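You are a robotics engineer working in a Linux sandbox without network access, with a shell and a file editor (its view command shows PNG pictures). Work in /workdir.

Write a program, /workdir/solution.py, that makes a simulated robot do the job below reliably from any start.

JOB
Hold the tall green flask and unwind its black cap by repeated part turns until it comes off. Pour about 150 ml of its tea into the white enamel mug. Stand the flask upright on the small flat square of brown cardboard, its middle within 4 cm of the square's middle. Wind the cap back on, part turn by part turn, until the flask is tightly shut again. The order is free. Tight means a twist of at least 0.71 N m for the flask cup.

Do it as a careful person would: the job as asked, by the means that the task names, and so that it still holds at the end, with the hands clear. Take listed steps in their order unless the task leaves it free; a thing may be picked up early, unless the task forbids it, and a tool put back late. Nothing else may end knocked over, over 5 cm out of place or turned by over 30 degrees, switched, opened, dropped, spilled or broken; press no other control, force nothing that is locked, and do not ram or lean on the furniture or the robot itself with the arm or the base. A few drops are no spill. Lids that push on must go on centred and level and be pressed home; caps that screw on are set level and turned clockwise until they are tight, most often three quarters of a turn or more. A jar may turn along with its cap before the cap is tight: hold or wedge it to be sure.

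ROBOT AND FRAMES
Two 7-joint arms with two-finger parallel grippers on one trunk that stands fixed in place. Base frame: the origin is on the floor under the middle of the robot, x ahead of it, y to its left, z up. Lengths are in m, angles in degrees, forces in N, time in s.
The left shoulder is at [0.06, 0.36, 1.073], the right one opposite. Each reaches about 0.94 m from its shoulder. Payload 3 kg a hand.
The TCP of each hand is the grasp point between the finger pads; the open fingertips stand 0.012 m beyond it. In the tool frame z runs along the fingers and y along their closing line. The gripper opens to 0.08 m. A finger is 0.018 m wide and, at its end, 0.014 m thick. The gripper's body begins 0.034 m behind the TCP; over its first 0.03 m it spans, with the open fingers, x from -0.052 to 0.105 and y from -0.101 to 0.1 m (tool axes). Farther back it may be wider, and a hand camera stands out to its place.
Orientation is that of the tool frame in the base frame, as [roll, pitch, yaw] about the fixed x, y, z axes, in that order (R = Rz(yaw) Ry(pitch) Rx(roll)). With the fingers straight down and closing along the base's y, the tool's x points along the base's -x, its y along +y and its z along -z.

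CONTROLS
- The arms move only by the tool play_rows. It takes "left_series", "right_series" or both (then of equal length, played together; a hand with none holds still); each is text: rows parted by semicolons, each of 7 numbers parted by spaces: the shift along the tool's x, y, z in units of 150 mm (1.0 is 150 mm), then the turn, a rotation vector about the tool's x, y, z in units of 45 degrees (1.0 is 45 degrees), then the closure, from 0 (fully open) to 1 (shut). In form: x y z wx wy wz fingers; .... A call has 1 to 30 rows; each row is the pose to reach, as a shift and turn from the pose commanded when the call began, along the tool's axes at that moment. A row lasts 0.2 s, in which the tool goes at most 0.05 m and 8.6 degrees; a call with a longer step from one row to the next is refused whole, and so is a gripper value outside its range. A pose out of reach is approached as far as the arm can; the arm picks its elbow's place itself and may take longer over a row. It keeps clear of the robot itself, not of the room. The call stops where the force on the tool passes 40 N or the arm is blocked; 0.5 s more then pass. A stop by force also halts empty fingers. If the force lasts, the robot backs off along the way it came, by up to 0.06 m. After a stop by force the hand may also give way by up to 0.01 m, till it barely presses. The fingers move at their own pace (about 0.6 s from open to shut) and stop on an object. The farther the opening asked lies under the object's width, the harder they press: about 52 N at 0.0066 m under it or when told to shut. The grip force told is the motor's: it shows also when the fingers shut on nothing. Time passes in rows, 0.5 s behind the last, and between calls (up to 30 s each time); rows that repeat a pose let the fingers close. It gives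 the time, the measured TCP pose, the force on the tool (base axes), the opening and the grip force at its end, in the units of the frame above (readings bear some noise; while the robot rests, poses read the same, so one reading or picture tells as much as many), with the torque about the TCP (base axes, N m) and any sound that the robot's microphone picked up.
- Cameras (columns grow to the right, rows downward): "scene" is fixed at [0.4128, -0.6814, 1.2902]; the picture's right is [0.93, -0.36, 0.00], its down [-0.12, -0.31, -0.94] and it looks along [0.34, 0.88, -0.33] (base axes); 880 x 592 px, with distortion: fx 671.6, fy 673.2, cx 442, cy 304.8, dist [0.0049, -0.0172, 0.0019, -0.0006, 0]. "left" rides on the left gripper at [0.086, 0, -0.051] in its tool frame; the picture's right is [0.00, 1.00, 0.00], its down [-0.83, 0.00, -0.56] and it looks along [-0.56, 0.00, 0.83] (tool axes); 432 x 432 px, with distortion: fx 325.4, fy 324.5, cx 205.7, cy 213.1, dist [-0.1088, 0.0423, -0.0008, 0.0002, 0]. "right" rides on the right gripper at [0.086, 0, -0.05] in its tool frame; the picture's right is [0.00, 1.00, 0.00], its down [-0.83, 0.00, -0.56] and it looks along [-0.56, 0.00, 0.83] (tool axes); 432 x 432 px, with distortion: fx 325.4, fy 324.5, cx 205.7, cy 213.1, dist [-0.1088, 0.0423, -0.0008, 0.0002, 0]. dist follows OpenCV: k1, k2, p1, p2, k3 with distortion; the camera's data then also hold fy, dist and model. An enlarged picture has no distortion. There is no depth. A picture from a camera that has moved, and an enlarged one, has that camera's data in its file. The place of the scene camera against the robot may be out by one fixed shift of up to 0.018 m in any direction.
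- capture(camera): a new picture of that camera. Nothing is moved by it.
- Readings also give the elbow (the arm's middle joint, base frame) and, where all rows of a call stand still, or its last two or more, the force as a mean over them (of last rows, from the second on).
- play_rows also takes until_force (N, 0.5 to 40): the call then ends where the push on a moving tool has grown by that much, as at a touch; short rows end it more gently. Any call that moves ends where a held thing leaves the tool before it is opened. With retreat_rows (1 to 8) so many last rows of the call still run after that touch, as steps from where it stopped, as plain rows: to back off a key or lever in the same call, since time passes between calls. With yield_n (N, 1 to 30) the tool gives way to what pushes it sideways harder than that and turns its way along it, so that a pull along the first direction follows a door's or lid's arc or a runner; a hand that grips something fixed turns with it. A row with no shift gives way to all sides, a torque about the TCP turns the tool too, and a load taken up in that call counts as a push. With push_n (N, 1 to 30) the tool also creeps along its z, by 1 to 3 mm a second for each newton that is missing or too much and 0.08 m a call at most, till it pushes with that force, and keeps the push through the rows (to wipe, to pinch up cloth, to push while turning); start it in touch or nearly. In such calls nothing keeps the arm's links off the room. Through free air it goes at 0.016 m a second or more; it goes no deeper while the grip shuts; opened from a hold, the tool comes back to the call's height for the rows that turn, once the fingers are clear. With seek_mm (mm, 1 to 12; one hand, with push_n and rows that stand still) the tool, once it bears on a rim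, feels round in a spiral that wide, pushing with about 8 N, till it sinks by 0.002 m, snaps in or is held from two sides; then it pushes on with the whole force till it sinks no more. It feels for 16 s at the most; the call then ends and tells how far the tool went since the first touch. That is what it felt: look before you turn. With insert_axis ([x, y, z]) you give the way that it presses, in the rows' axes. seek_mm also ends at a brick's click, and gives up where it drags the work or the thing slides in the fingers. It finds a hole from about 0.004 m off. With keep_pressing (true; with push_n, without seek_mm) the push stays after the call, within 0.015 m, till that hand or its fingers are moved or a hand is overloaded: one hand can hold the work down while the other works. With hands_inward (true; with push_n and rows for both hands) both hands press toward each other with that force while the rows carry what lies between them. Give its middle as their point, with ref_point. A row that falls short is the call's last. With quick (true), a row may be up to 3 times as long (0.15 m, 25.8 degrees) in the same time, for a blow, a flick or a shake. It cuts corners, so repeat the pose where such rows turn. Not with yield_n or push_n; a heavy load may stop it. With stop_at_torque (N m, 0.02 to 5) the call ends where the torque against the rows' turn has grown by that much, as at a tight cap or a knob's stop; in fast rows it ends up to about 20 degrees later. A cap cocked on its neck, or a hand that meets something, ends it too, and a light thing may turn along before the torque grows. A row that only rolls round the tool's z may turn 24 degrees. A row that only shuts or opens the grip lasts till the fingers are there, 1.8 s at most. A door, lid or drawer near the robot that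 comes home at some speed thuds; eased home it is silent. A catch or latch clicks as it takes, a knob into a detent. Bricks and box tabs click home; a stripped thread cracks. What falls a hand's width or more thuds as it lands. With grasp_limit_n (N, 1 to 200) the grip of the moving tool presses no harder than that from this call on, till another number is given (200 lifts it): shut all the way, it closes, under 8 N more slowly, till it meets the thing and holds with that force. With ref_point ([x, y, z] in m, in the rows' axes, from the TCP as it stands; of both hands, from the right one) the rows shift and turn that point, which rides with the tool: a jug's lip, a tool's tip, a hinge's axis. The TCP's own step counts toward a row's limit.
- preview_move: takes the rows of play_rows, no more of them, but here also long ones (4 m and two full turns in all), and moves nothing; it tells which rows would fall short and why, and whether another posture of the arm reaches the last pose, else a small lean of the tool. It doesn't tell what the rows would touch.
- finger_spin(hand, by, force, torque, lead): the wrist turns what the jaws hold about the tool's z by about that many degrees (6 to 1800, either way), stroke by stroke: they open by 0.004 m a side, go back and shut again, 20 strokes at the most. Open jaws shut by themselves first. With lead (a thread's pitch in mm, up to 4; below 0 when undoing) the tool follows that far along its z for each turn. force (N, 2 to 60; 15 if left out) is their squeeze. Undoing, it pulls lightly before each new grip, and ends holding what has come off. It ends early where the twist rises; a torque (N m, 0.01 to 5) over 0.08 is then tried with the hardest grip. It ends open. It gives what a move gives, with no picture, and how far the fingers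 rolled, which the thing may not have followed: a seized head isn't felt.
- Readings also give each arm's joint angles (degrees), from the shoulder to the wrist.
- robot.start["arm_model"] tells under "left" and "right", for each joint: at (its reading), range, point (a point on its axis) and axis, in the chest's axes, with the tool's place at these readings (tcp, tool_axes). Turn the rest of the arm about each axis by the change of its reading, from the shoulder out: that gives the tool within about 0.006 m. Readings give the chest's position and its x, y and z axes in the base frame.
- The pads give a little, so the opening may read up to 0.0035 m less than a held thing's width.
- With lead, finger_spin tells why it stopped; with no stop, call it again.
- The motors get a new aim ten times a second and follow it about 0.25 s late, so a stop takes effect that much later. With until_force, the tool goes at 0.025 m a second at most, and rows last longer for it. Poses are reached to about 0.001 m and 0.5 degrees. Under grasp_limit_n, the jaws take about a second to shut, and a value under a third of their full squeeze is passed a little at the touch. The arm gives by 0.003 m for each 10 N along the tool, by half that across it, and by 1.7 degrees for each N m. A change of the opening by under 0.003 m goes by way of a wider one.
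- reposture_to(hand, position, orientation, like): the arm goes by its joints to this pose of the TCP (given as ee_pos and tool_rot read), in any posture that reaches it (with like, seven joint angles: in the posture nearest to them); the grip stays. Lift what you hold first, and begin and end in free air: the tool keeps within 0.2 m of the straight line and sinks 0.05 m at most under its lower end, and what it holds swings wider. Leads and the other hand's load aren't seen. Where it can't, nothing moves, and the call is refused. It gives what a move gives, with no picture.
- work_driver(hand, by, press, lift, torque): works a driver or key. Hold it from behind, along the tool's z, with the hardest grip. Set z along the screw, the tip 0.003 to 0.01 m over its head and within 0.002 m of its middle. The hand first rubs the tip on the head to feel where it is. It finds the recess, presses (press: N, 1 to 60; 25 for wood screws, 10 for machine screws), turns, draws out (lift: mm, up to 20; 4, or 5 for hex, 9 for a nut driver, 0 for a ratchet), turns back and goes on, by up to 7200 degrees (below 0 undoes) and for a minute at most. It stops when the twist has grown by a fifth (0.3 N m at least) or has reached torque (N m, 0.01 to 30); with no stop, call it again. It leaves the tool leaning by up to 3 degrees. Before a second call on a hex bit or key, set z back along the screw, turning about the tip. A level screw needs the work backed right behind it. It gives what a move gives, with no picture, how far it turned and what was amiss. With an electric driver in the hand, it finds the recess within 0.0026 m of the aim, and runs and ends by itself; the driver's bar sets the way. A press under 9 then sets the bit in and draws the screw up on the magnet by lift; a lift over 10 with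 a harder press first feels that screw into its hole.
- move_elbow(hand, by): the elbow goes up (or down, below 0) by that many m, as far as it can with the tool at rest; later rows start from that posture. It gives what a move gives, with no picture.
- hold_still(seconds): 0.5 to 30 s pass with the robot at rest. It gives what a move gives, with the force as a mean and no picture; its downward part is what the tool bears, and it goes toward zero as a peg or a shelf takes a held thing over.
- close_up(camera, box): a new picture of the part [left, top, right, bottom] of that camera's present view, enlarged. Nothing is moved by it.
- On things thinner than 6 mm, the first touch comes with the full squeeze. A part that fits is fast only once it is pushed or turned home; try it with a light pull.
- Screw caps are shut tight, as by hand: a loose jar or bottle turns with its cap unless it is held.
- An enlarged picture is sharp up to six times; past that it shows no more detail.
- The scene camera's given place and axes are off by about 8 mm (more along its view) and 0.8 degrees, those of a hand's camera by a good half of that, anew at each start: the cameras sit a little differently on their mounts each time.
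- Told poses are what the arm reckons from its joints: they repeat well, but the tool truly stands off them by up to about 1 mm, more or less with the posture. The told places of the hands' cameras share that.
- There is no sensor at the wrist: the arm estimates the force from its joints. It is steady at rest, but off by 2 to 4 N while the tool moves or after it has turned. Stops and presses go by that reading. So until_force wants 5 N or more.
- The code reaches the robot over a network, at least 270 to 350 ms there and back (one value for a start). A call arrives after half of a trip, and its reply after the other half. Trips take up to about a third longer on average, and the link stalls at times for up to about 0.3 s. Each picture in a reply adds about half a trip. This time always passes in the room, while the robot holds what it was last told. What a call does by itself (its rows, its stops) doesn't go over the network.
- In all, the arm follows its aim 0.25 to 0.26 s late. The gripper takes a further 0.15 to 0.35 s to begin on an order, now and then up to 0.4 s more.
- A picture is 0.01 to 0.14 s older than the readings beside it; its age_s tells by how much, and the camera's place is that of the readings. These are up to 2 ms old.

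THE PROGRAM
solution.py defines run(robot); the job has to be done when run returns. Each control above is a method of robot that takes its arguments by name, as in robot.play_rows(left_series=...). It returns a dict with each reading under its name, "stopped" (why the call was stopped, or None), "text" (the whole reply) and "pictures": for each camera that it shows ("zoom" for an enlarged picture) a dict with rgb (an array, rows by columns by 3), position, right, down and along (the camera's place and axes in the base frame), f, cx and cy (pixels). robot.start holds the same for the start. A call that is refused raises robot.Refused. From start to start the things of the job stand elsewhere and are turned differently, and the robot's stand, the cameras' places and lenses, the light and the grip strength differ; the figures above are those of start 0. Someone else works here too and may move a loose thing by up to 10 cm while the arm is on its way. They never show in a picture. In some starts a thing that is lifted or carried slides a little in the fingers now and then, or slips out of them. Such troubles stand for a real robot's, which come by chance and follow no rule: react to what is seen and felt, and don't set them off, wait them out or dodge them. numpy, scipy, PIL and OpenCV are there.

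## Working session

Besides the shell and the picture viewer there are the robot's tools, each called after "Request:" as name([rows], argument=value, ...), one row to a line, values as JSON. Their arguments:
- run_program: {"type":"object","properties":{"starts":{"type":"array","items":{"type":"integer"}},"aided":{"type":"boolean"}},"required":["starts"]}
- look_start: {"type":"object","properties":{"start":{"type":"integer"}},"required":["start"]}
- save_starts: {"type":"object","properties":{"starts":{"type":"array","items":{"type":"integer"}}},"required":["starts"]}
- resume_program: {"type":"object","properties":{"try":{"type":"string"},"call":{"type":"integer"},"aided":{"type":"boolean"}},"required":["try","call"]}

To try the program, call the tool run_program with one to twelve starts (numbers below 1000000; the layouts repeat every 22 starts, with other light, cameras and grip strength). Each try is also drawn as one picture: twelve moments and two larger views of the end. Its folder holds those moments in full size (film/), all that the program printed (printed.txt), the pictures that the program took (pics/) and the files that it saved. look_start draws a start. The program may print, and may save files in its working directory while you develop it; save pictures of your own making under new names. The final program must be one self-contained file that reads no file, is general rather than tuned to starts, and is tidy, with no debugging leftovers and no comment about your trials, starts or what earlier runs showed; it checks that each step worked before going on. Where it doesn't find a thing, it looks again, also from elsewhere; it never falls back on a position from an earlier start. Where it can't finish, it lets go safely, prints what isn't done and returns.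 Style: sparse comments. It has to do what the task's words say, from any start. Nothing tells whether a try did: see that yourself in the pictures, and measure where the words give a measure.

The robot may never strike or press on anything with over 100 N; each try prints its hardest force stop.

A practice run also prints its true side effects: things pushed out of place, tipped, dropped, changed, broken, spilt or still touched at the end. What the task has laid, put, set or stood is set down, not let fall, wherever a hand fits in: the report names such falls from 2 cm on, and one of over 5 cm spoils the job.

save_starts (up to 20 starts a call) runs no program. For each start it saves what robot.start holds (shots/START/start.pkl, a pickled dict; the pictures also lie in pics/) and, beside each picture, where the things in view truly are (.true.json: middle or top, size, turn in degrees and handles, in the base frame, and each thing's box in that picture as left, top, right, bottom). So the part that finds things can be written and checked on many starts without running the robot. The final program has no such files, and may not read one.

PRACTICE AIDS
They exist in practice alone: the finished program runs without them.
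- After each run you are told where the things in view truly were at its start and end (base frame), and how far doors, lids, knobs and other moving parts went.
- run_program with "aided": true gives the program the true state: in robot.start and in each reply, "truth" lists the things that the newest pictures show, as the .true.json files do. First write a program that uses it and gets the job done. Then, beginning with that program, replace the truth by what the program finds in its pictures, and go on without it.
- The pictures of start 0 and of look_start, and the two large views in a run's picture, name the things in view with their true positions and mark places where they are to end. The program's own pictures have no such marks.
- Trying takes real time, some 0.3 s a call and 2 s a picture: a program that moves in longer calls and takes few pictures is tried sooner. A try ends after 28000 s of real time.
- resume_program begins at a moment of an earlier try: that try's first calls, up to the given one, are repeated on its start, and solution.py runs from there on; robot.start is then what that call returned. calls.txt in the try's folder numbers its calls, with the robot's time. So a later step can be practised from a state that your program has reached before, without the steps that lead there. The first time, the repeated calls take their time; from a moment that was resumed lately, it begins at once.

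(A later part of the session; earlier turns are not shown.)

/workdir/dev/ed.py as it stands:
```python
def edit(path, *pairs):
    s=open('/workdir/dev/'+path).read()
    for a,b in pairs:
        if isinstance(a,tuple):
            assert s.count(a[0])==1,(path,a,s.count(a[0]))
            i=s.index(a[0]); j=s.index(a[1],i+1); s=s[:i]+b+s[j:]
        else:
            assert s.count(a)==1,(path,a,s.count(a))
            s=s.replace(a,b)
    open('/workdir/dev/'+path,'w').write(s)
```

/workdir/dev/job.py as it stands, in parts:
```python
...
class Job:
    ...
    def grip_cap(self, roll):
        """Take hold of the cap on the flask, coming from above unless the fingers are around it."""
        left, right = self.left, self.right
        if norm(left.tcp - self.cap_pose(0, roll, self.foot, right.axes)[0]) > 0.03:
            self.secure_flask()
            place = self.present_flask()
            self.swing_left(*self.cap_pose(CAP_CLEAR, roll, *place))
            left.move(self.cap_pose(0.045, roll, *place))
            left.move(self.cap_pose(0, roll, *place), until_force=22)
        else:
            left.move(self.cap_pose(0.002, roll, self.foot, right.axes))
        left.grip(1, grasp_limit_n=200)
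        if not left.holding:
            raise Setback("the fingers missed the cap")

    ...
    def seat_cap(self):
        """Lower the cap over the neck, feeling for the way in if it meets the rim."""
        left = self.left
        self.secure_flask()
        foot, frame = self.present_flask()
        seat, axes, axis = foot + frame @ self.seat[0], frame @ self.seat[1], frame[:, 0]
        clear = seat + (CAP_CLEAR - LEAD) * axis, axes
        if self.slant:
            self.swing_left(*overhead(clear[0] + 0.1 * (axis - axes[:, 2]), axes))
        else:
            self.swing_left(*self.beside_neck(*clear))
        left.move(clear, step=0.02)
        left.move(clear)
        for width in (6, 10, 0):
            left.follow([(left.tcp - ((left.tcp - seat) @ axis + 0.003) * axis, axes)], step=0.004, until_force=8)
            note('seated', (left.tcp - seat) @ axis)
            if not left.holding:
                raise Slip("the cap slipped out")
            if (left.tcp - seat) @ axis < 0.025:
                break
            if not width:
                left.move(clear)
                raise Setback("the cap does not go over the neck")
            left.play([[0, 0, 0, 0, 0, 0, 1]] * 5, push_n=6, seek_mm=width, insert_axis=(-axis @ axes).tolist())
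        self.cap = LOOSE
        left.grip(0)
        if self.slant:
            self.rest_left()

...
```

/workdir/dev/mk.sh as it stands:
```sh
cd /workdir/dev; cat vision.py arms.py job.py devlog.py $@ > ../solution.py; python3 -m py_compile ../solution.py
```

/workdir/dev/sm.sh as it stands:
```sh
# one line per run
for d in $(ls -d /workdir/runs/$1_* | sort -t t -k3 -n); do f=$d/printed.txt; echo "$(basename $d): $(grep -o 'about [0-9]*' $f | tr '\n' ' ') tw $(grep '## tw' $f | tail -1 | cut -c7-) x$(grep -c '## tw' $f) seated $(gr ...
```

Request:
run_program(starts=[6014,6015,6016,6017,6018,6019,6020,6021,6022,6023,6024,6025], aided=true)

```text
start 6014: the program ran to its end; ended at 204 s after 133 calls; force stops 0; side effects: none; picture: runs/045_start6014/film.png
truly, at the start (base frame, m): vacuum flask middle [0.774, -0.071, 0.926], turned -76.0 degrees; enamel mug middle [0.763, -0.185, 0.841], turned 0.0 degrees; cardboard scrap middle [0.608, -0.143, 0.802], turned 23.0 degrees; flask cup middle [0.774, -0.071, 1.032], turned -76.0 degrees
truly, at the end (base frame, m): vacuum flask middle [0.607, -0.143, 0.93], turned -73.0 degrees; enamel mug middle [0.763, -0.185, 0.841], turned 0.0 degrees; cardboard scrap middle [0.608, -0.141, 0.802], turned 24.0 degrees; flask cup middle [0.607, -0.143, 1.036], turned -30.0 degrees; grey tongue panel middle [0.649, -0.29, 0.801], its own corners [[0.72, -0.316, 0.801], [0.72, -0.264, 0.801], [0.591, -0.256, 0.801], [0.591, -0.324, 0.801]], 100% lying open; grey tongue panel middle [0.65, -0.385, 0.801], its own corners [[0.722, -0.404, 0.801], [0.717, -0.352, 0.801], [0.588, -0.358, 0.801], [0.595, -0.425, 0.801]], 100% lying open; grey tongue panel middle [0.65, -0.48, 0.801],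 its own corners [[0.724, -0.491, 0.801], [0.713, -0.44, 0.801], [0.585, -0.46, 0.801], [0.599, -0.525, 0.801]], 100% lying open; lot card middle [0.81, -0.25, 0.8], turned -90.0 degrees; kitchen scale tare button middle [0.624, 0.275, 0.819], slid to -0.0 (shut 0.0, open 0.002); open plastic bag middle [0.727, 0.117, 0.824]; right top drawer middle [0.735, -0.43, 0.664], slid to 0.0 (shut 0.0, open 0.33); rubber stamp middle [0.93, -0.295, 0.839], turned -90.0 degrees
truly, parts that move: middle top drawer slides from 0 (shut) to 330 (open) mm: 0 at the start, 0 to 0 on the way, 0 at the end; right top drawer slides from 0 (shut) to 330 (open) mm: 0 at the start, 0 to 0 on the way, 0 at the end; kitchen scale tare button slides from 0 (shut) to 2 (open) mm: -0 at the start, -0 to -0 on the way, -0 at the end

start 6015: the program ran to its end; ended at 202 s after 128 calls; force stops 0; side effects: none; picture: runs/045_start6015/film.png
truly, at the start (base frame, m): vacuum flask middle [0.623, -0.123, 0.926], turned 151.0 degrees; enamel mug middle [0.763, -0.135, 0.841], turned 0.0 degrees; cardboard scrap middle [0.649, 0.0, 0.802], turned 103.0 degrees; flask cup middle [0.623, -0.123, 1.032], turned 151.0 degrees; grey tongue panel middle [0.65, -0.335, 0.801], its own corners [[0.722, -0.354, 0.801], [0.717, -0.302, 0.801], [0.588, -0.308, 0.801], [0.595, -0.375, 0.801]], 100% lying open; grey tongue panel middle [0.65, -0.43, 0.801], its own corners [[0.724, -0.441, 0.801], [0.713, -0.39, 0.801], [0.585, -0.41, 0.801], [0.599, -0.475, 0.801]], 100% lying open; grey tongue panel middle [0.649, -0.24, 0.801], its own corners [[0.72, -0.266, 0.801], [0.72, -0.214, 0.801], [0.591, -0.206, 0.801], [0.591, -0.274, 0.801]], 100% lying open
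truly, at the end (base frame, m): vacuum flask middle [0.644, -0.002, 0.93], turned 161.0 degrees; enamel mug middle [0.763, -0.135, 0.841], turned 0.0 degrees; cardboard scrap middle [0.652, 0.001, 0.802], turned 104.0 degrees; flask cup middle [0.644, -0.002, 1.036], turned -153.0 degrees; grey tongue panel middle [0.649, -0.24, 0.801], its own corners [[0.72, -0.266, 0.801], [0.72, -0.214, 0.801], [0.591, -0.206, 0.801], [0.591, -0.274, 0.801]], 100% lying open; grey tongue panel middle [0.65, -0.335, 0.801], its own corners [[0.722, -0.354, 0.801], [0.717, -0.302, 0.801], [0.588, -0.308, 0.801], [0.595, -0.375, 0.801]], 100% lying open; lot card middle [0.81, -0.2, 0.8], turned -90.0 degrees; grey tongue panel middle [0.65, -0.43, 0.801], its own corners [[0.724, -0.441, 0.801], [0.713, -0.39, 0.801], [0.585, -0.41, 0.801], [0.599, -0.475, 0.801]], 100% lying open; kitchen scale tare button middle [0.624, 0.325, 0.819], slid to -0.0 (shut 0.0, open 0.002); open plastic bag middle [0.727, 0.167, 0.824]; rubber stamp middle [0.93, -0.245, 0.839], turned -90.0 degrees; middle top drawer middle [0.734, 0.04, 0.664], slid to 0.0 (shut 0.0, open 0.33); kitchen scale middle [0.71, 0.38, 0.809], turned -90.0 degrees; right top drawer middle [0.735, -0.38, 0.664], slid to 0.0 (shut 0.0, open 0.33); ink pad middle [0.91, -0.36, 0.808], turned 0.0 degrees
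truly, parts that move: right top drawer slides from 0 (shut) to 330 (open) mm: 0 at the start, 0 to 0 on the way, 0 at the end; middle top drawer slides from 0 (shut) to 330 (open) mm: 0 at the start, 0 to 0 on the way, 0 at the end; kitchen scale tare button slides from 0 (shut) to 2 (open) mm: -0 at the start, -0 to -0 on the way, -0 at the end

start 6016: the program ran to its end; ended at 202 s after 126 calls; force stops 0; side effects: none; picture: runs/045_start6016/film.png
truly, at the start (base frame, m): vacuum flask middle [0.779, -0.022, 0.926], turned -38.0 degrees; enamel mug middle [0.813, -0.135, 0.841], turned 0.0 degrees; cardboard scrap middle [0.654, -0.049, 0.802], turned -16.0 degrees; flask cup middle [0.779, -0.022, 1.032], turned -38.0 degrees; kitchen scale tare button middle [0.674, 0.325, 0.819], slid to -0.0 (shut 0.0, open 0.002)
truly, at the end (base frame, m): vacuum flask middle [0.657, -0.052, 0.93], turned -43.0 degrees; enamel mug middle [0.813, -0.135, 0.841], turned 0.0 degrees; cardboard scrap middle [0.654, -0.048, 0.802], turned -17.0 degrees; flask cup middle [0.657, -0.052, 1.036], turned 6.0 degrees; grey tongue panel middle [0.699, -0.24, 0.801], its own corners [[0.77, -0.266, 0.801], [0.77, -0.214, 0.801], [0.641, -0.206, 0.801], [0.641, -0.274, 0.801]], 100% lying open; grey tongue panel middle [0.7, -0.335, 0.801], its own corners [[0.772, -0.354, 0.801], [0.767, -0.302, 0.801], [0.638, -0.308, 0.801], [0.645, -0.375, 0.801]], 100% lying open; grey tongue panel middle [0.7, -0.43, 0.801], its own corners [[0.774, -0.441, 0.801], [0.763, -0.39, 0.801], [0.635, -0.41, 0.801], [0.649, -0.475, 0.801]], 100% lying open; lot card middle [0.86, -0.2, 0.8], turned -90.0 degrees; kitchen scale tare button middle [0.674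, 0.325, 0.819], slid to -0.0 (shut 0.0, open 0.002); open plastic bag middle [0.777, 0.167, 0.824]; right top drawer middle [0.785, -0.38, 0.664], slid to 0.0 (shut 0.0, open 0.33); middle top drawer middle [0.784, 0.04, 0.664], slid to 0.0 (shut 0.0, open 0.33)
truly, parts that move: kitchen scale tare button slides from 0 (shut) to 2 (open) mm: -0 at the start, -0 to -0 on the way, -0 at the end; middle top drawer slides from 0 (shut) to 330 (open) mm: 0 at the start, 0 to 0 on the way, 0 at the end; right top drawer slides from 0 (shut) to 330 (open) mm: 0 at the start, 0 to 0 on the way, 0 at the end

start 6017: the program ran to its end; ended at 216 s after 145 calls; force stops 0; side effects: none; picture: runs/045_start6017/film.png
truly, at the start (base frame, m): vacuum flask middle [0.557, -0.501, 0.926], turned 99.0 degrees; enamel mug middle [0.479, -0.599, 0.841], turned -45.0 degrees; cardboard scrap middle [0.448, -0.393, 0.802], turned 156.0 degrees; flask cup middle [0.557, -0.501, 1.032], turned 99.0 degrees; grey tongue panel middle [0.325, -0.594, 0.801], its own corners [[0.356, -0.662, 0.801], [0.393, -0.625, 0.801], [0.307, -0.528, 0.801], [0.26, -0.576, 0.801]], 100% lying open
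truly, at the end (base frame, m): vacuum flask middle [0.448, -0.398, 0.93], turned 133.0 degrees; enamel mug middle [0.479, -0.599, 0.841], turned -45.0 degrees; cardboard scrap middle [0.449, -0.393, 0.802], turned 155.0 degrees; flask cup middle [0.448, -0.398, 1.036], turned 179.0 degrees; grey tongue panel middle [0.325, -0.594, 0.801], its own corners [[0.356, -0.662, 0.801], [0.393, -0.625, 0.801], [0.307, -0.528, 0.801], [0.26, -0.576, 0.801]], 100% lying open; grey tongue panel middle [0.258, -0.661, 0.801], its own corners [[0.296, -0.725, 0.801], [0.329, -0.685, 0.801], [0.233, -0.598, 0.801], [0.191, -0.65, 0.801]], 100% lying open; lot card middle [0.467, -0.679, 0.8], turned -135.0 degrees; grey tongue panel middle [0.19, -0.728, 0.801], its own corners [[0.235, -0.788, 0.801], [0.264, -0.745, 0.801], [0.159, -0.668, 0.801], [0.123, -0.724, 0.801]], 100% lying open; rubber stamp middle [0.52, -0.795, 0.839], turned -135.0 degrees; open plastic bag middle [0.667, -0.361, 0.824]; middle top drawer middle [0.583, -0.456, 0.664], slid to 0.0 (shut 0.0, open 0.33); ink pad middle [0.424, -0.863, 0.808], turned -45.0 degrees; right top drawer middle [0.286, -0.753, 0.664], slid to 0.0 (shut 0.0, open 0.33)
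truly, parts that move: middle top drawer slides from 0 (shut) to 330 (open) mm: 0 at the start, 0 to 0 on the way, 0 at the end; kitchen scale tare button slides from 0 (shut) to 2 (open) mm: -0 at the start, -0 to -0 on the way, -0 at the end; right top drawer slides from 0 (shut) to 330 (open) mm: 0 at the start, 0 to 0 on the way, 0 at the end

start 6018: the program ran to its end; ended at 201 s after 127 calls; force stops 0; side effects: none; picture: runs/045_start6018/film.png
truly, at the start (base frame, m): vacuum flask middle [0.729, -0.058, 0.926], turned -15.0 degrees; enamel mug middle [0.763, -0.185, 0.841], turned 0.0 degrees; cardboard scrap middle [0.591, -0.118, 0.802], turned -116.0 degrees; flask cup middle [0.729, -0.058, 1.032], turned -15.0 degrees
truly, at the end (base frame, m): vacuum flask middle [0.592, -0.123, 0.93], turned -23.0 degrees; enamel mug middle [0.763, -0.185, 0.841], turned 0.0 degrees; cardboard scrap middle [0.59, -0.118, 0.802], turned -116.0 degrees; flask cup middle [0.592, -0.123, 1.036], turned 21.0 degrees; grey tongue panel middle [0.649, -0.29, 0.801], its own corners [[0.72, -0.316, 0.801], [0.72, -0.264, 0.801], [0.591, -0.256, 0.801], [0.591, -0.324, 0.801]], 100% lying open; grey tongue panel middle [0.65, -0.385, 0.801], its own corners [[0.722, -0.404, 0.801], [0.717, -0.352, 0.801], [0.588, -0.358, 0.801], [0.595, -0.425, 0.801]], 100% lying open; grey tongue panel middle [0.65, -0.48, 0.801], its own corners [[0.724, -0.491, 0.801], [0.713, -0.44, 0.801], [0.585, -0.46, 0.801], [0.599, -0.525, 0.801]], 100% lying open; lot card middle [0.81, -0.25, 0.8], turned -90.0 degrees; kitchen scale tare button middle [0.624, 0.275, 0.819], slid to -0.0 (shut 0.0, open 0.002); open plastic bag middle [0.727, 0.117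, 0.824]; right top drawer middle [0.735, -0.43, 0.664], slid to 0.0 (shut 0.0, open 0.33); rubber stamp middle [0.93, -0.295, 0.839], turned -90.0 degrees
truly, parts that move: middle top drawer slides from 0 (shut) to 330 (open) mm: 0 at the start, 0 to 0 on the way, 0 at the end; right top drawer slides from 0 (shut) to 330 (open) mm: 0 at the start, 0 to 0 on the way, 0 at the end; kitchen scale tare button slides from 0 (shut) to 2 (open) mm: -0 at the start, -0 to -0 on the way, -0 at the end

start 6019: the program ran to its end; ended at 218 s after 138 calls; force stops 0; side effects: none; picture: runs/045_start6019/film.png
truly, at the start (base frame, m): vacuum flask middle [0.812, 0.014, 0.926], turned 161.0 degrees; enamel mug middle [0.813, -0.135, 0.841], turned 0.0 degrees; cardboard scrap middle [0.652, -0.106, 0.802], turned -2.0 degrees; flask cup middle [0.812, 0.014, 1.032], turned 161.0 degrees
truly, at the end (base frame, m): vacuum flask middle [0.652, -0.111, 0.93], turned 161.0 degrees; enamel mug middle [0.813, -0.135, 0.841], turned 0.0 degrees; cardboard scrap middle [0.658, -0.108, 0.802], turned -2.0 degrees; flask cup middle [0.652, -0.111, 1.036], turned -154.0 degrees; grey tongue panel middle [0.699, -0.24, 0.801], its own corners [[0.77, -0.266, 0.801], [0.77, -0.214, 0.801], [0.641, -0.206, 0.801], [0.641, -0.274, 0.801]], 100% lying open; grey tongue panel middle [0.7, -0.335, 0.801], its own corners [[0.772, -0.354, 0.801], [0.767, -0.302, 0.801], [0.638, -0.308, 0.801], [0.645, -0.375, 0.801]], 100% lying open; grey tongue panel middle [0.7, -0.43, 0.801], its own corners [[0.774, -0.441, 0.801], [0.763, -0.39, 0.801], [0.635, -0.41, 0.801], [0.649, -0.475, 0.801]], 100% lying open; lot card middle [0.86, -0.2, 0.8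], turned -90.0 degrees; kitchen scale tare button middle [0.674, 0.325, 0.819], slid to -0.0 (shut 0.0, open 0.002); open plastic bag middle [0.777, 0.167, 0.824]; right top drawer middle [0.785, -0.38, 0.664], slid to 0.0 (shut 0.0, open 0.33); rubber stamp middle [0.98, -0.245, 0.839], turned -90.0 degrees
truly, parts that move: middle top drawer slides from 0 (shut) to 330 (open) mm: 0 at the start, 0 to 0 on the way, 0 at the end; right top drawer slides from 0 (shut) to 330 (open) mm: 0 at the start, 0 to 0 on the way, 0 at the end; kitchen scale tare button slides from 0 (shut) to 2 (open) mm: -0 at the start, -0 to -0 on the way, -0 at the end

start 6020: the program ran to its end; ended at 200 s after 129 calls; force stops 0; side effects: none; picture: runs/045_start6020/film.png
truly, at the start (base frame, m): vacuum flask middle [0.777, -0.134, 0.926], turned 77.0 degrees; enamel mug middle [0.763, -0.235, 0.841], turned 0.0 degrees; cardboard scrap middle [0.628, -0.139, 0.802], turned -139.0 degrees; flask cup middle [0.777, -0.134, 1.032], turned 76.0 degrees
truly, at the end (base frame, m): vacuum flask middle [0.63, -0.144, 0.93], turned 81.0 degrees; enamel mug middle [0.763, -0.235, 0.841], turned 0.0 degrees; cardboard scrap middle [0.633, -0.141, 0.802], turned -140.0 degrees; flask cup middle [0.63, -0.144, 1.036], turned 129.0 degrees; grey tongue panel middle [0.649, -0.34, 0.801], its own corners [[0.72, -0.366, 0.801], [0.72, -0.314, 0.801], [0.591, -0.306, 0.801], [0.591, -0.374, 0.801]], 100% lying open; grey tongue panel middle [0.65, -0.435, 0.801], its own corners [[0.722, -0.454, 0.801], [0.717, -0.402, 0.801], [0.588, -0.408, 0.801], [0.595, -0.475, 0.801]], 100% lying open; lot card middle [0.81, -0.3, 0.8], turned -90.0 degrees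; grey tongue panel middle [0.65, -0.53, 0.801], its own corners [[0.724, -0.541, 0.801], [0.713, -0.49, 0.801], [0.585, -0.51, 0.801], [0.599, -0.575, 0.801]], 100% lying open; kitchen scale tare button middle [0.624, 0.225, 0.819], slid to -0.0 (shut 0.0, open 0.002); open plastic bag middle [0.727, 0.067, 0.824]; kitchen scale middle [0.71, 0.28, 0.809], turned -90.0 degrees; middle top drawer middle [0.734, -0.06, 0.664], slid to 0.0 (shut 0.0, open 0.33); right top drawer middle [0.735, -0.48, 0.664], slid to 0.0 (shut 0.0, open 0.33)
truly, parts that move: middle top drawer slides from 0 (shut) to 330 (open) mm: 0 at the start, 0 to 0 on the way, 0 at the end; right top drawer slides from 0 (shut) to 330 (open) mm: 0 at the start, 0 to 0 on the way, 0 at the end; kitchen scale tare button slides from 0 (shut) to 2 (open) mm: -0 at the start, -0 to -0 on the way, -0 at the end

start 6021: the program ran to its end; ended at 219 s after 138 calls; force stops 0; side effects: none; picture: runs/045_start6021/film.png
truly, at the start (base frame, m): vacuum flask middle [0.765, -0.033, 0.926], turned 17.0 degrees; enamel mug middle [0.763, -0.185, 0.841], turned 0.0 degrees; cardboard scrap middle [0.645, -0.177, 0.802], turned 85.0 degrees; flask cup middle [0.765, -0.033, 1.032], turned 17.0 degrees; kitchen scale tare button middle [0.624, 0.275, 0.819], slid to -0.0 (shut 0.0, open 0.002); open plastic bag middle [0.727, 0.117, 0.824]; kitchen scale middle [0.71, 0.33, 0.809], turned -90.0 degrees
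truly, at the end (base frame, m): vacuum flask middle [0.647, -0.18, 0.93], turned -1.0 degrees; enamel mug middle [0.763, -0.185, 0.841], turned 0.0 degrees; cardboard scrap middle [0.648, -0.175, 0.802], turned 84.0 degrees; flask cup middle [0.647, -0.18, 1.036], turned 47.0 degrees; grey tongue panel middle [0.649, -0.29, 0.801], its own corners [[0.72, -0.316, 0.801], [0.72, -0.264, 0.801], [0.591, -0.256, 0.801], [0.591, -0.324, 0.801]], 100% lying open; grey tongue panel middle [0.65, -0.385, 0.801], its own corners [[0.722, -0.404, 0.801], [0.717, -0.352, 0.801], [0.588, -0.358, 0.801], [0.595, -0.425, 0.801]], 100% lying open; grey tongue panel middle [0.65, -0.48, 0.801], its own corners [[0.724, -0.491, 0.801], [0.713, -0.44, 0.801], [0.585, -0.46, 0.801], [0.599, -0.525, 0.801]], 100% lying open; lot card middle [0.81, -0.25, 0.8], turned -90.0 degrees; open plastic bag middle [0.727, 0.117, 0.824]; kitchen scale tare button middle [0.624, 0.275, 0.819], slid to -0.0 (shut 0.0, open 0.002); rubber stamp middle [0.93, -0.295, 0.839], turned -90.0 degrees; kitchen scale middle [0.71, 0.33, 0.809], turned -90.0 degrees
truly, parts that move: kitchen scale tare button slides from 0 (shut) to 2 (open) mm: -0 at the start, -0 to -0 on the way, -0 at the end; middle top drawer slides from 0 (shut) to 330 (open) mm: 0 at the start, 0 to 0 on the way, 0 at the end

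start 6022: the program ran to its end; ended at 237 s after 146 calls; force stops 0; side effects: none; picture: runs/045_start6022/film.png
truly, at the start (base frame, m): vacuum flask middle [0.881, -0.02, 0.926], turned -69.0 degrees; enamel mug middle [0.813, -0.135, 0.841], turned 0.0 degrees; cardboard scrap middle [0.711, -0.002, 0.802], turned 74.0 degrees
truly, at the end (base frame, m): vacuum flask middle [0.708, -0.004, 0.93], turned -66.0 degrees; enamel mug middle [0.813, -0.135, 0.841], turned 0.0 degrees; cardboard scrap middle [0.708, 0.002, 0.802], turned 73.0 degrees; flask cup middle [0.708, -0.004, 1.036], turned -18.0 degrees; grey tongue panel middle [0.699, -0.24, 0.801], its own corners [[0.77, -0.266, 0.801], [0.77, -0.214, 0.801], [0.641, -0.206, 0.801], [0.641, -0.274, 0.801]], 100% lying open; grey tongue panel middle [0.7, -0.335, 0.801], its own corners [[0.772, -0.354, 0.801], [0.767, -0.302, 0.801], [0.638, -0.308, 0.801], [0.645, -0.375, 0.801]], 100% lying open; lot card middle [0.86, -0.2, 0.8], turned -90.0 degrees; kitchen scale tare button middle [0.674, 0.325, 0.819], slid to -0.0 (shut 0.0, open 0.002); grey tongue panel middle [0.7, -0.43, 0.801], its own corners [[0.774, -0.441, 0.801], [0.763, -0.39, 0.801], [0.635, -0.41, 0.801], [0.649, -0.475, 0.801]], 100% lying open; open plastic bag middle [0.777, 0.167, 0.824]; rubber stamp middle [0.98, -0.245, 0.839], turned -90.0 degrees; middle top drawer middle [0.784, 0.04, 0.664], slid to 0.0 (shut 0.0, open 0.33); kitchen scale middle [0.76, 0.38, 0.809], turned -90.0 degrees; right top drawer middle [0.785, -0.38, 0.664], slid to 0.0 (shut 0.0, open 0.33); ink pad middle [0.96, -0.36, 0.808], turned 0.0 degrees
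truly, parts that move: middle top drawer slides from 0 (shut) to 330 (open) mm: 0 at the start, 0 to 0 on the way, 0 at the end; right top drawer slides from 0 (shut) to 330 (open) mm: 0 at the start, 0 to 0 on the way, 0 at the end; kitchen scale tare button slides from 0 (shut) to 2 (open) mm: -0 at the start, -0 to -0 on the way, -0 at the end

start 6023: the program ran to its end; ended at 206 s after 141 calls; force stops 0; side effects: none; picture: runs/045_start6023/film.png
truly, at the start (base frame, m): vacuum flask middle [0.661, -0.12, 0.926], turned 168.0 degrees; enamel mug middle [0.813, -0.135, 0.841], turned 0.0 degrees; cardboard scrap middle [0.87, 0.007, 0.802], turned 171.0 degrees; flask cup middle [0.661, -0.12, 1.032], turned 168.0 degrees; grey tongue panel middle [0.7, -0.335, 0.801], its own corners [[0.772, -0.354, 0.801], [0.767, -0.302, 0.801], [0.638, -0.308, 0.801], [0.645, -0.375, 0.801]], 100% lying open; grey tongue panel middle [0.699, -0.24, 0.801], its own corners [[0.77, -0.266, 0.801], [0.77, -0.214, 0.801], [0.641, -0.206, 0.801], [0.641, -0.274, 0.801]], 100% lying open
truly, at the end (base frame, m): vacuum flask middle [0.863, 0.007, 0.93], turned 158.0 degrees; enamel mug middle [0.813, -0.135, 0.841], turned 0.0 degrees; cardboard scrap middle [0.87, 0.007, 0.802], turned 171.0 degrees; flask cup middle [0.863, 0.007, 1.036], turned -156.0 degrees; lot card middle [0.86, -0.2, 0.8], turned -90.0 degrees; grey tongue panel middle [0.699, -0.24, 0.801], its own corners [[0.77, -0.266, 0.801], [0.77, -0.214, 0.801], [0.641, -0.206, 0.801], [0.641, -0.274, 0.801]], 100% lying open; rubber stamp middle [0.98, -0.245, 0.839], turned -90.0 degrees; grey tongue panel middle [0.7, -0.335, 0.801], its own corners [[0.772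, -0.354, 0.801], [0.767, -0.302, 0.801], [0.638, -0.308, 0.801], [0.645, -0.375, 0.801]], 100% lying open; open plastic bag middle [0.777, 0.167, 0.824]; kitchen scale tare button middle [0.674, 0.325, 0.819], slid to -0.0 (shut 0.0, open 0.002); kitchen scale middle [0.76, 0.38, 0.809], turned -90.0 degrees; clipboard middle [1.07, -0.04, 0.809], turned 0.0 degrees; ink pad middle [0.96, -0.36, 0.808], turned 0.0 degrees; grey tongue panel middle [0.7, -0.43, 0.801], its own corners [[0.774, -0.441, 0.801], [0.763, -0.39, 0.801], [0.635, -0.41, 0.801], [0.649, -0.475, 0.801]], 100% lying open; green tray middle [1.04, 0.39, 0.835], turned 0.0 degrees
truly, parts that move: right top drawer slides from 0 (shut) to 330 (open) mm: 0 at the start, 0 to 0 on the way, 0 at the end; middle top drawer slides from 0 (shut) to 330 (open) mm: 0 at the start, 0 to 0 on the way, 0 at the end; kitchen scale tare button slides from 0 (shut) to 2 (open) mm: -0 at the start, -0 to -0 on the way, -0 at the end

start 6024: the program ran to its end; ended at 259 s after 166 calls; force stops 0; side effects: none; picture: runs/045_start6024/film.png
truly, at the start (base frame, m): vacuum flask middle [0.646, -0.049, 0.926], turned -2.0 degrees; enamel mug middle [0.763, -0.185, 0.841], turned 0.0 degrees; cardboard scrap middle [0.604, -0.191, 0.802], turned -99.0 degrees; flask cup middle [0.646, -0.049, 1.032], turned -2.0 degrees; open plastic bag middle [0.727, 0.117, 0.824]; kitchen scale tare button middle [0.624, 0.275, 0.819], slid to -0.0 (shut 0.0, open 0.002)
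truly, at the end (base frame, m): vacuum flask middle [0.6, -0.197, 0.93], turned -17.0 degrees; enamel mug middle [0.763, -0.185, 0.841], turned 0.0 degrees; cardboard scrap middle [0.606, -0.192, 0.802], turned -99.0 degrees; flask cup middle [0.6, -0.197, 1.036], turned 27.0 degrees; grey tongue panel middle [0.649, -0.29, 0.801], its own corners [[0.72, -0.316, 0.801], [0.72, -0.264, 0.801], [0.591, -0.256, 0.801], [0.591, -0.324, 0.801]], 100% lying open; grey tongue panel middle [0.65, -0.385, 0.801], its own corners [[0.722, -0.404, 0.801], [0.717, -0.352, 0.801], [0.588, -0.358, 0.801], [0.595, -0.425, 0.801]], 100% lying open; grey tongue panel middle [0.65, -0.48, 0.801], its own corners [[0.724, -0.491, 0.801], [0.713, -0.44, 0.801], [0.585, -0.46, 0.801], [0.599, -0.525, 0.801]], 100% lying open; lot card middle [0.81, -0.25, 0.8], turned -90.0 degrees; open plastic bag middle [0.727, 0.117, 0.824]; kitchen scale tare button middle [0.624, 0.275, 0.819], slid to -0.0 (shut 0.0, open 0.002); right top drawer middle [0.735, -0.43, 0.664], slid to 0.0 (shut 0.0, open 0.33)
truly, parts that move: kitchen scale tare button slides from 0 (shut) to 2 (open) mm: -0 at the start, -0 to -0 on the way, -0 at the end; middle top drawer slides from 0 (shut) to 330 (open) mm: 0 at the start, 0 to 0 on the way, 0 at the end; right top drawer slides from 0 (shut) to 330 (open) mm: 0 at the start, 0 to 0 on the way, 0 at the end

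start 6025: the program ran to its end; ended at 225 s after 138 calls; force stops 0; side effects: none; picture: runs/045_start6025/film.png
truly, at the start (base frame, m): vacuum flask middle [0.608, -0.135, 0.926], turned -72.0 degrees; enamel mug middle [0.763, -0.135, 0.841], turned 0.0 degrees; cardboard scrap middle [0.695, 0.013, 0.802], turned -166.0 degrees; flask cup middle [0.608, -0.135, 1.032], turned -72.0 degrees
truly, at the end (base frame, m): vacuum flask middle [0.691, 0.015, 0.93], turned -64.0 degrees; enamel mug middle [0.763, -0.135, 0.841], turned 0.0 degrees; cardboard scrap middle [0.696, 0.012, 0.802], turned -166.0 degrees; flask cup middle [0.691, 0.015, 1.036], turned -17.0 degrees; grey tongue panel middle [0.649, -0.24, 0.801], its own corners [[0.72, -0.266, 0.801], [0.72, -0.214, 0.801], [0.591, -0.206, 0.801], [0.591, -0.274, 0.801]], 100% lying open; lot card middle [0.81, -0.2, 0.8], turned -90.0 degrees; grey tongue panel middle [0.65, -0.335, 0.801], its own corners [[0.722, -0.354, 0.801], [0.717, -0.302, 0.801], [0.588, -0.308, 0.801], [0.595, -0.375, 0.801]], 100% lying open; open plastic bag middle [0.727, 0.167, 0.824]; kitchen scale tare button middle [0.624, 0.325, 0.819], slid to -0.0 (shut 0.0, open 0.002); grey tongue panel middle [0.65, -0.43, 0.801], its own corners [[0.724, -0.441, 0.801], [0.713, -0.39, 0.801], [0.585, -0.41, 0.801], [0.599, -0.475, 0.801]], 100% lying open; rubber stamp middle [0.93, -0.245, 0.839], turned -90.0 degrees; kitchen scale middle [0.71, 0.38, 0.809], turned -90.0 degrees; ink pad middle [0.91, -0.36, 0.808], turned 0.0 degrees; clipboard middle [1.02, -0.04, 0.809], turned 0.0 degrees
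truly, parts that move: right top drawer slides from 0 (shut) to 330 (open) mm: 0 at the start, 0 to 0 on the way, 0 at the end; middle top drawer slides from 0 (shut) to 330 (open) mm: 0 at the start, 0 to 0 on the way, 0 at the end; kitchen scale tare button slides from 0 (shut) to 2 (open) mm: -0 at the start, -0 to -0 on the way, -0 at the end
```

```bash
cd /workdir; sh dev/sm.sh 045
```

```text
045_start6014: about 150  tw 1.31 x7 seated -0.0  
045_start6015: about 147  tw 1.18 x4 seated -0.0005  
045_start6016: about 137  tw 1.16 x9 seated -0.0007  
045_start6017: about 159  tw 1.26 x9 seated -0.0007  
045_start6018: about 145  tw 1.22 x8 seated -0.0002  
045_start6019: about 157  tw 1.23 x6 seated -0.0006  
045_start6020: about 154  tw 1.15 x6 seated -0.0006  
045_start6021: about 150  tw 1.16 x12 seated -0.0013  
045_start6022: about 162  tw 1.22 x3 seated 0.0493 -0.0011  1 ## SETBACK uncap the flask slid in the fingers|
045_start6023: about 147  tw 1.31 x11 seated -0.0005  
045_start6024: about 152  tw 1.27 x8 seated 0.026 0.025  1 ## SETBACK uncap the flask slid in the fingers|1 ## SETBACK tighten the right arm stopped short (out of reach)|
045_start6025: about 152  tw 1.25 x6 seated 0.0501 -0.0003  
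```

```bash
cd /workdir; awk '/STEP seat_cap/,/tw 0/' runs/045_start6024/printed.txt | awk '/## rest/{p=1}p' | grep -v "TEXT\|TRUE card\|capture\|TRUE enam" | sed 's/ q\[.*//; s/ T\[[^]]*\]//; s/  */ /g; s/,.insert_axis[^}]*//; s/; the commanded.*//' | cut -c1-140 | uniq | head -64
```

```text
## rest -0.0011
## lean 6
111 play_ro R t146.3 [0.588,-0.185,0.9566] [98.9,-83.9,133.7] F[0.8,-0.3,-3.2] gap 0.0731 58
 TRUE vacuum flask [0.592, -0.185, 0.934] -16.0 6 inhand [-22.8 0.8 2.8]
 TRUE flask cup [0.715, 0.03, 1.128] -75.0 39 inhand [-0.9 0.2 34.8]
## held [44.7 -0.8 3.7] 0.72 0.33
113 play_ro L t150.7 [0.6326,-0.0971,1.1296] [176.0,4.8,92.2] F[0.1,1.6,0.1] gap 0.0716 60
 TRUE flask cup [0.635, -0.101, 1.095] 21.0 6 inhand [-1.1 -0.2 34.9]
114 play_ro L t152.5 [0.5775,-0.1683,1.1311] [175.9,4.8,92.7] F[0.6,1.7,-0.5] gap 0.0716 59
 TRUE flask cup [0.58, -0.172, 1.097] 21.0 6 inhand [-0.9 -0.1 34.4]
115 play_ro L t153.5 [0.5777,-0.1682,1.1311] [176.0,4.8,92.2] F[0.6,1.3,-0.3] gap 0.0716 59
116 play_ro {'until_force': 8} L t157.6 [0.582,-0.1733,1.0765] [176.0,4.8,92.3] F[-0.5,-0.3,2.6] gap 0.0716 60
 STOPPED stopped in row 17 (left hand): the force on the tool changed by as much as was asked
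 TRUE vacuum flask [0.592, -0.185, 0.933] -16.0 6 inhand [-23.2 0.5 2.7]
 TRUE flask cup [0.584, -0.177, 1.042] 21.0 6 inhand [-0.9 -0.6 34.7]
## seated 0.026
117 play_ro {'push_n': 6,'seek_mm': 6} L t175.0 [0.5837,-0.1769,1.0758] [176.2,4.7,89.2] F[-3.1,3.6,5.8] gap 0.0716 59
 TRUE vacuum flask [0.593, -0.187, 0.933] -17.0 5 inhand [-22.8 0.4 2.9]
 TRUE flask cup [0.586, -0.18, 1.042] 18.0 5 inhand [-0.3 0.1 34. ]
118 play_ro {'until_force': 8} L t176.4 [0.5837,-0.1782,1.076] [176.3,4.6,89.7] F[0.0,-0.3,0.8] gap 0.0716 59
 STOPPED stopped in row 3 (left hand): the force on the tool changed by as much as was asked
 TRUE vacuum flask [0.593, -0.187, 0.932] -16.0 5 inhand [-23.5 -0.1 3.4]
 TRUE flask cup [0.586, -0.181, 1.041] 18.0 5 inhand [ 0. 0. 35.2]
## seated 0.025
119 play_ro L t177.8 [0.5835,-0.1781,1.0758] [175.6,4.8,90.1] F[-0.4,-0.3,-0.5] gap 0.0799 0
## STEP tighten [ 0.6424 -0.0474 0.8 ] [ 0.7473 -0.1845 0.8802] [ 0.602 -0.192 0.804]
## held [48. -0.5 2.7] 0.82 0.3
121 play_ro R t179.4 [0.5953,-0.1944,0.956] [89.3,-88.1,144.1] F[-9.7,6.3,-5.1] gap 0.0731 58
 TRUE vacuum flask [0.598, -0.193, 0.933] -16.0 2 inhand [-23. 0.6 2.7]
 TRUE flask cup [0.595, -0.191, 1.042] 23.0 2 
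tighten: the right arm stopped short (out of reach)
## SETBACK tighten the right arm stopped short (out of reach)
122 play_ro L t181.2 [0.5768,-0.1714,1.1584] [175.6,4.8,90.1] F[-1.5,-0.5,-0.1] gap 0.0799 0
 TRUE vacuum flask [0.6, -0.195, 0.931] -17.0 0 inhand [-26.6 -0.2 2.4]
 TRUE flask cup [0.601, -0.195, 1.041] 22.0 0 
123 play_ro L t182.1 [0.5775,-0.1712,1.1602] [175.6,4.8,90.1] F[-1.1,-0.8,-1.0] gap 0.0799 0
 TRUE vacuum flask [0.601, -0.195, 0.931] -17.0 0 inhand [-26.7 0.6 3. ]
124 repostu L t184.7 [0.5336,0.0962,1.2005] [180.0,0.1,-179.9] F[-1.7,0.5,-1.4] gap 0.0799 0
 TRUE vacuum flask [0.601, -0.195, 0.931] -16.0 0 inhand [-26.7 0.7 2.8]
## STEP tighten [ 0.6424 -0.0474 0.8 ] [ 0.7473 -0.1845 0.8802] [ 0.602 -0.192 0.804]
 TRUE vacuum flask [0.601, -0.195, 0.931] -17.0 0 inhand [-26.7 0.7 2.8]
## held [45.1 -0.6 2.6] 0.87 0.29
126 play_ro {'until_force': 8} R t186.9 [0.599,-0.197,0.9569] [-150.8,-90.0,23.4] F[0.3,0.1,-2.7] gap 0.0727 58
 STOPPED stopped in row 4 (right hand): the force on the tool changed by as much as was asked
 TRUE vacuum flask [0.601, -0.195, 0.93] -17.0 0 inhand [-26.9 0.4 2.8]
 TRUE flask cup [0.601, -0.195, 1.04] 22.0 0 
## rest -0.005
## lean 6
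127 play_ro R t187.8 [0.5885,-0.1863,0.9597] [100.9,-84.4,131.7] F[1.1,-1.6,-5.2] gap 0.0727 58
 TRUE vacuum flask [0.592, -0.186, 0.933] -16.0 6 inhand [-26.8 0. 2.9]
 TRUE flask cup [0.585, -0.178, 1.042] 22.0 6 
 TRUE vacuum flask [0.592, -0.186, 0.934] -16.0 6 inhand [-25.8 0.1 2.8]
## held [45.3 -0.6 2.5] 0.87 0.31
129 play_ro L t191.7 [0.5776,-0.1712,1.1339] [176.2,4.3,92.3] F[-0.7,-0.1,-0.6] gap 0.0799 0
 TRUE vacuum flask [0.592, -0.185, 0.934] -16.0 6 inhand [-25.9 0.2 3. ]
 TRUE flask cup [0.585, -0.177, 1.042] 22.0 6 
130 play_ro L t192.8 [0.5817,-0.1749,1.0951] [176.6,4.6,92.5] F[-1.8,-1.0,0.1] gap 0.0799 0
 TRUE flask cup [0.584, -0.177, 1.042] 22.0 6 
131 play_ro {'until_force': 22} L t195.5 [0.5841,-0.1779,1.0492] [176.8,4.1,92.5] F[0.3,0.0,0.7] gap 0.0799 0
 TRUE vacuum flask [0.592, -0.185, 0.933] -16.0 6 inhand [-26.9 -0.1 3.1]
 TRUE flask cup [0.585, -0.178, 1.042] 22.0 6 
132 play_ro {'grasp_limit_n': 200} L t197.5 [0.5842,-0.1773,1.0488] [176.5,3.8,92.5] F[0.1,2.0,2.7] gap 0.0727 60
 TRUE vacuum flask [0.592, -0.186, 0.933] -16.0 5 inhand [-26.7 0.4 2.6]
 TRUE flask cup [0.585, -0.178, 1.042] 22.0 5 inhand [-0.3 0.4 6.9]
```

```bash
cd /workdir/dev; cat > t38.py <<'E'
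import glob,re
n=0;rim=[]
for f in sorted(glob.glob('/workdir/runs/0[1-9]*/printed.txt')):
    run=f.split('/')[3];tr=None;out=[]
    for l in open(f):
        if 'TRUE flask cup' in l and 'inhand' in l: tr=[float(v) for v in l.split('inhand')[1].strip(' []\n').split()]
        if l.startswith('## seated') and tr: out.append((round(1000*float(l.split()[2])),round(tr[0]),round(tr[2])))
    if out:
        n+=1
        if out[0][2]>12 or abs(out[0][1])>6: print(run,out)
        else: rim+=[o[0] for o in out]
print(n,sorted(set(rim)))
E
python3 t38.py; python3 - <<'E'
from ed import edit
edit('job.py',('@ axis < 0.025:','@ axis < 0.036:'),('right.axes)[0]) > 0.03:','right.axes)[0]) > 0.045:'))
E
sh mk.sh
```

```text
020_start4 [(53, 17, 3), (2, 18, 3)]
020_start8 [(0, 18, 7)]
028_start3 [(-2, 16, 7)]
028_start6 [(48, 1, 14), (-2, 0, 14)]
028_start9 [(49, -15, 9), (-1, -14, 8)]
029_start10 [(1, 16, 7)]
029_start18 [(48, -15, 10), (-3, -15, 10)]
029_start9 [(51, 17, 9), (1, 17, 8)]
031_start250013 [(21, 1, 28)]
031_start712345 [(16, 0, 24)]
042_start4015 [(74, 2, 27), (50, 3, 28), (21, 4, 27)]
045_start6024 [(26, -1, 35), (25, 0, 35)]
120 [-2, -1, 0, 1, 3, 4, 5, 30, 48, 49, 50, 51, 54]
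```

```bash
cd /workdir; ls; ls dev; cat dev/fin.py; cat dev/mk.sh; cat dev/sm.sh; cat dev/t38.py
```

```text
__pycache__
dev
pics
runs
shots
solution.py
start0
summ.py
arms.py
arms_v1.py
base.py
br.sh
cal.pkl
capset.py
cards.pkl
cp.sh
cq.sh
devlog.py
e1.py
e2.py
e3.py
e4.py
e5.py
e6.py
ed.py
expl.py
fin.py
job.py
job_v1.py
kin.py
ld.py
mk.sh
mont.py
old_heldcap.py
pr.sh
sl.py
sm.sh
t10.py
t11.py
t12.py
t13.py
t14.py
t15.py
t16.py
t17.py
t18.py
t19.py
t2.py
t20.py
t21.py
t22.py
t23.py
t24.py
t25.py
t26.py
t27.py
t28.py
t29.py
t3.py
t30.py
t31.py
t32.py
t33.py
t34.py
t35.py
t36.py
t37.py
t38.py
t4.py
t5.py
t6.py
t7.py
t8.py
t9.py
t_det.py
t_feat.py
t_fing.py
v0.py
vision.py
vision_v1.py
x1.py
x2.py
x3.py
x4.py
x5.py
import re
s=''.join(open('/workdir/dev/'+f).read() for f in ('vision.py','arms.py','job.py'))
s='\n'.join(l for l in s.split('\n') if not re.match(r'\s*(note\(|DEBUG)',l))
s=re.sub(r'\n{4,}','\n\n\n',s)
assert 'DEBUG' not in s and 'note(' not in s
open('/workdir/solution.py','w').write(s.rstrip()+'\n')
compile(s,'solution.py','exec')
print(len(s.split('\n')), max(map(len,s.split('\n'))))
cd /workdir/dev; cat vision.py arms.py job.py devlog.py $@ > ../solution.py; python3 -m py_compile ../solution.py
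# one line per run
for d in $(ls -d /workdir/runs/$1_* | sort -t t -k3 -n); do f=$d/printed.txt; echo "$(basename $d): $(grep -o 'about [0-9]*' $f | tr '\n' ' ') tw $(grep '## tw' $f | tail -1 | cut -c7-) x$(grep -c '## tw' $f) seated $(grep '## seated' $f | cut -c11- | tr '\n' ' ') $(grep -E 'SETBACK|REFUS|Error|heard|leant|Not done' $f | sed 's/^ *//' | cut -c1-70 | uniq -c | sed 's/^ *//' | tr '\n' '|')"; done
import glob,re
n=0;rim=[]
for f in sorted(glob.glob('/workdir/runs/0[1-9]*/printed.txt')):
    run=f.split('/')[3];tr=None;out=[]
    for l in open(f):
        if 'TRUE flask cup' in l and 'inhand' in l: tr=[float(v) for v in l.split('inhand')[1].strip(' []\n').split()]
        if l.startswith('## seated') and tr: out.append((round(1000*float(l.split()[2])),round(tr[0]),round(tr[2])))
    if out:
        n+=1
        if out[0][2]>12 or abs(out[0][1])>6: print(run,out)
        else: rim+=[o[0] for o in out]
print(n,sorted(set(rim)))
```

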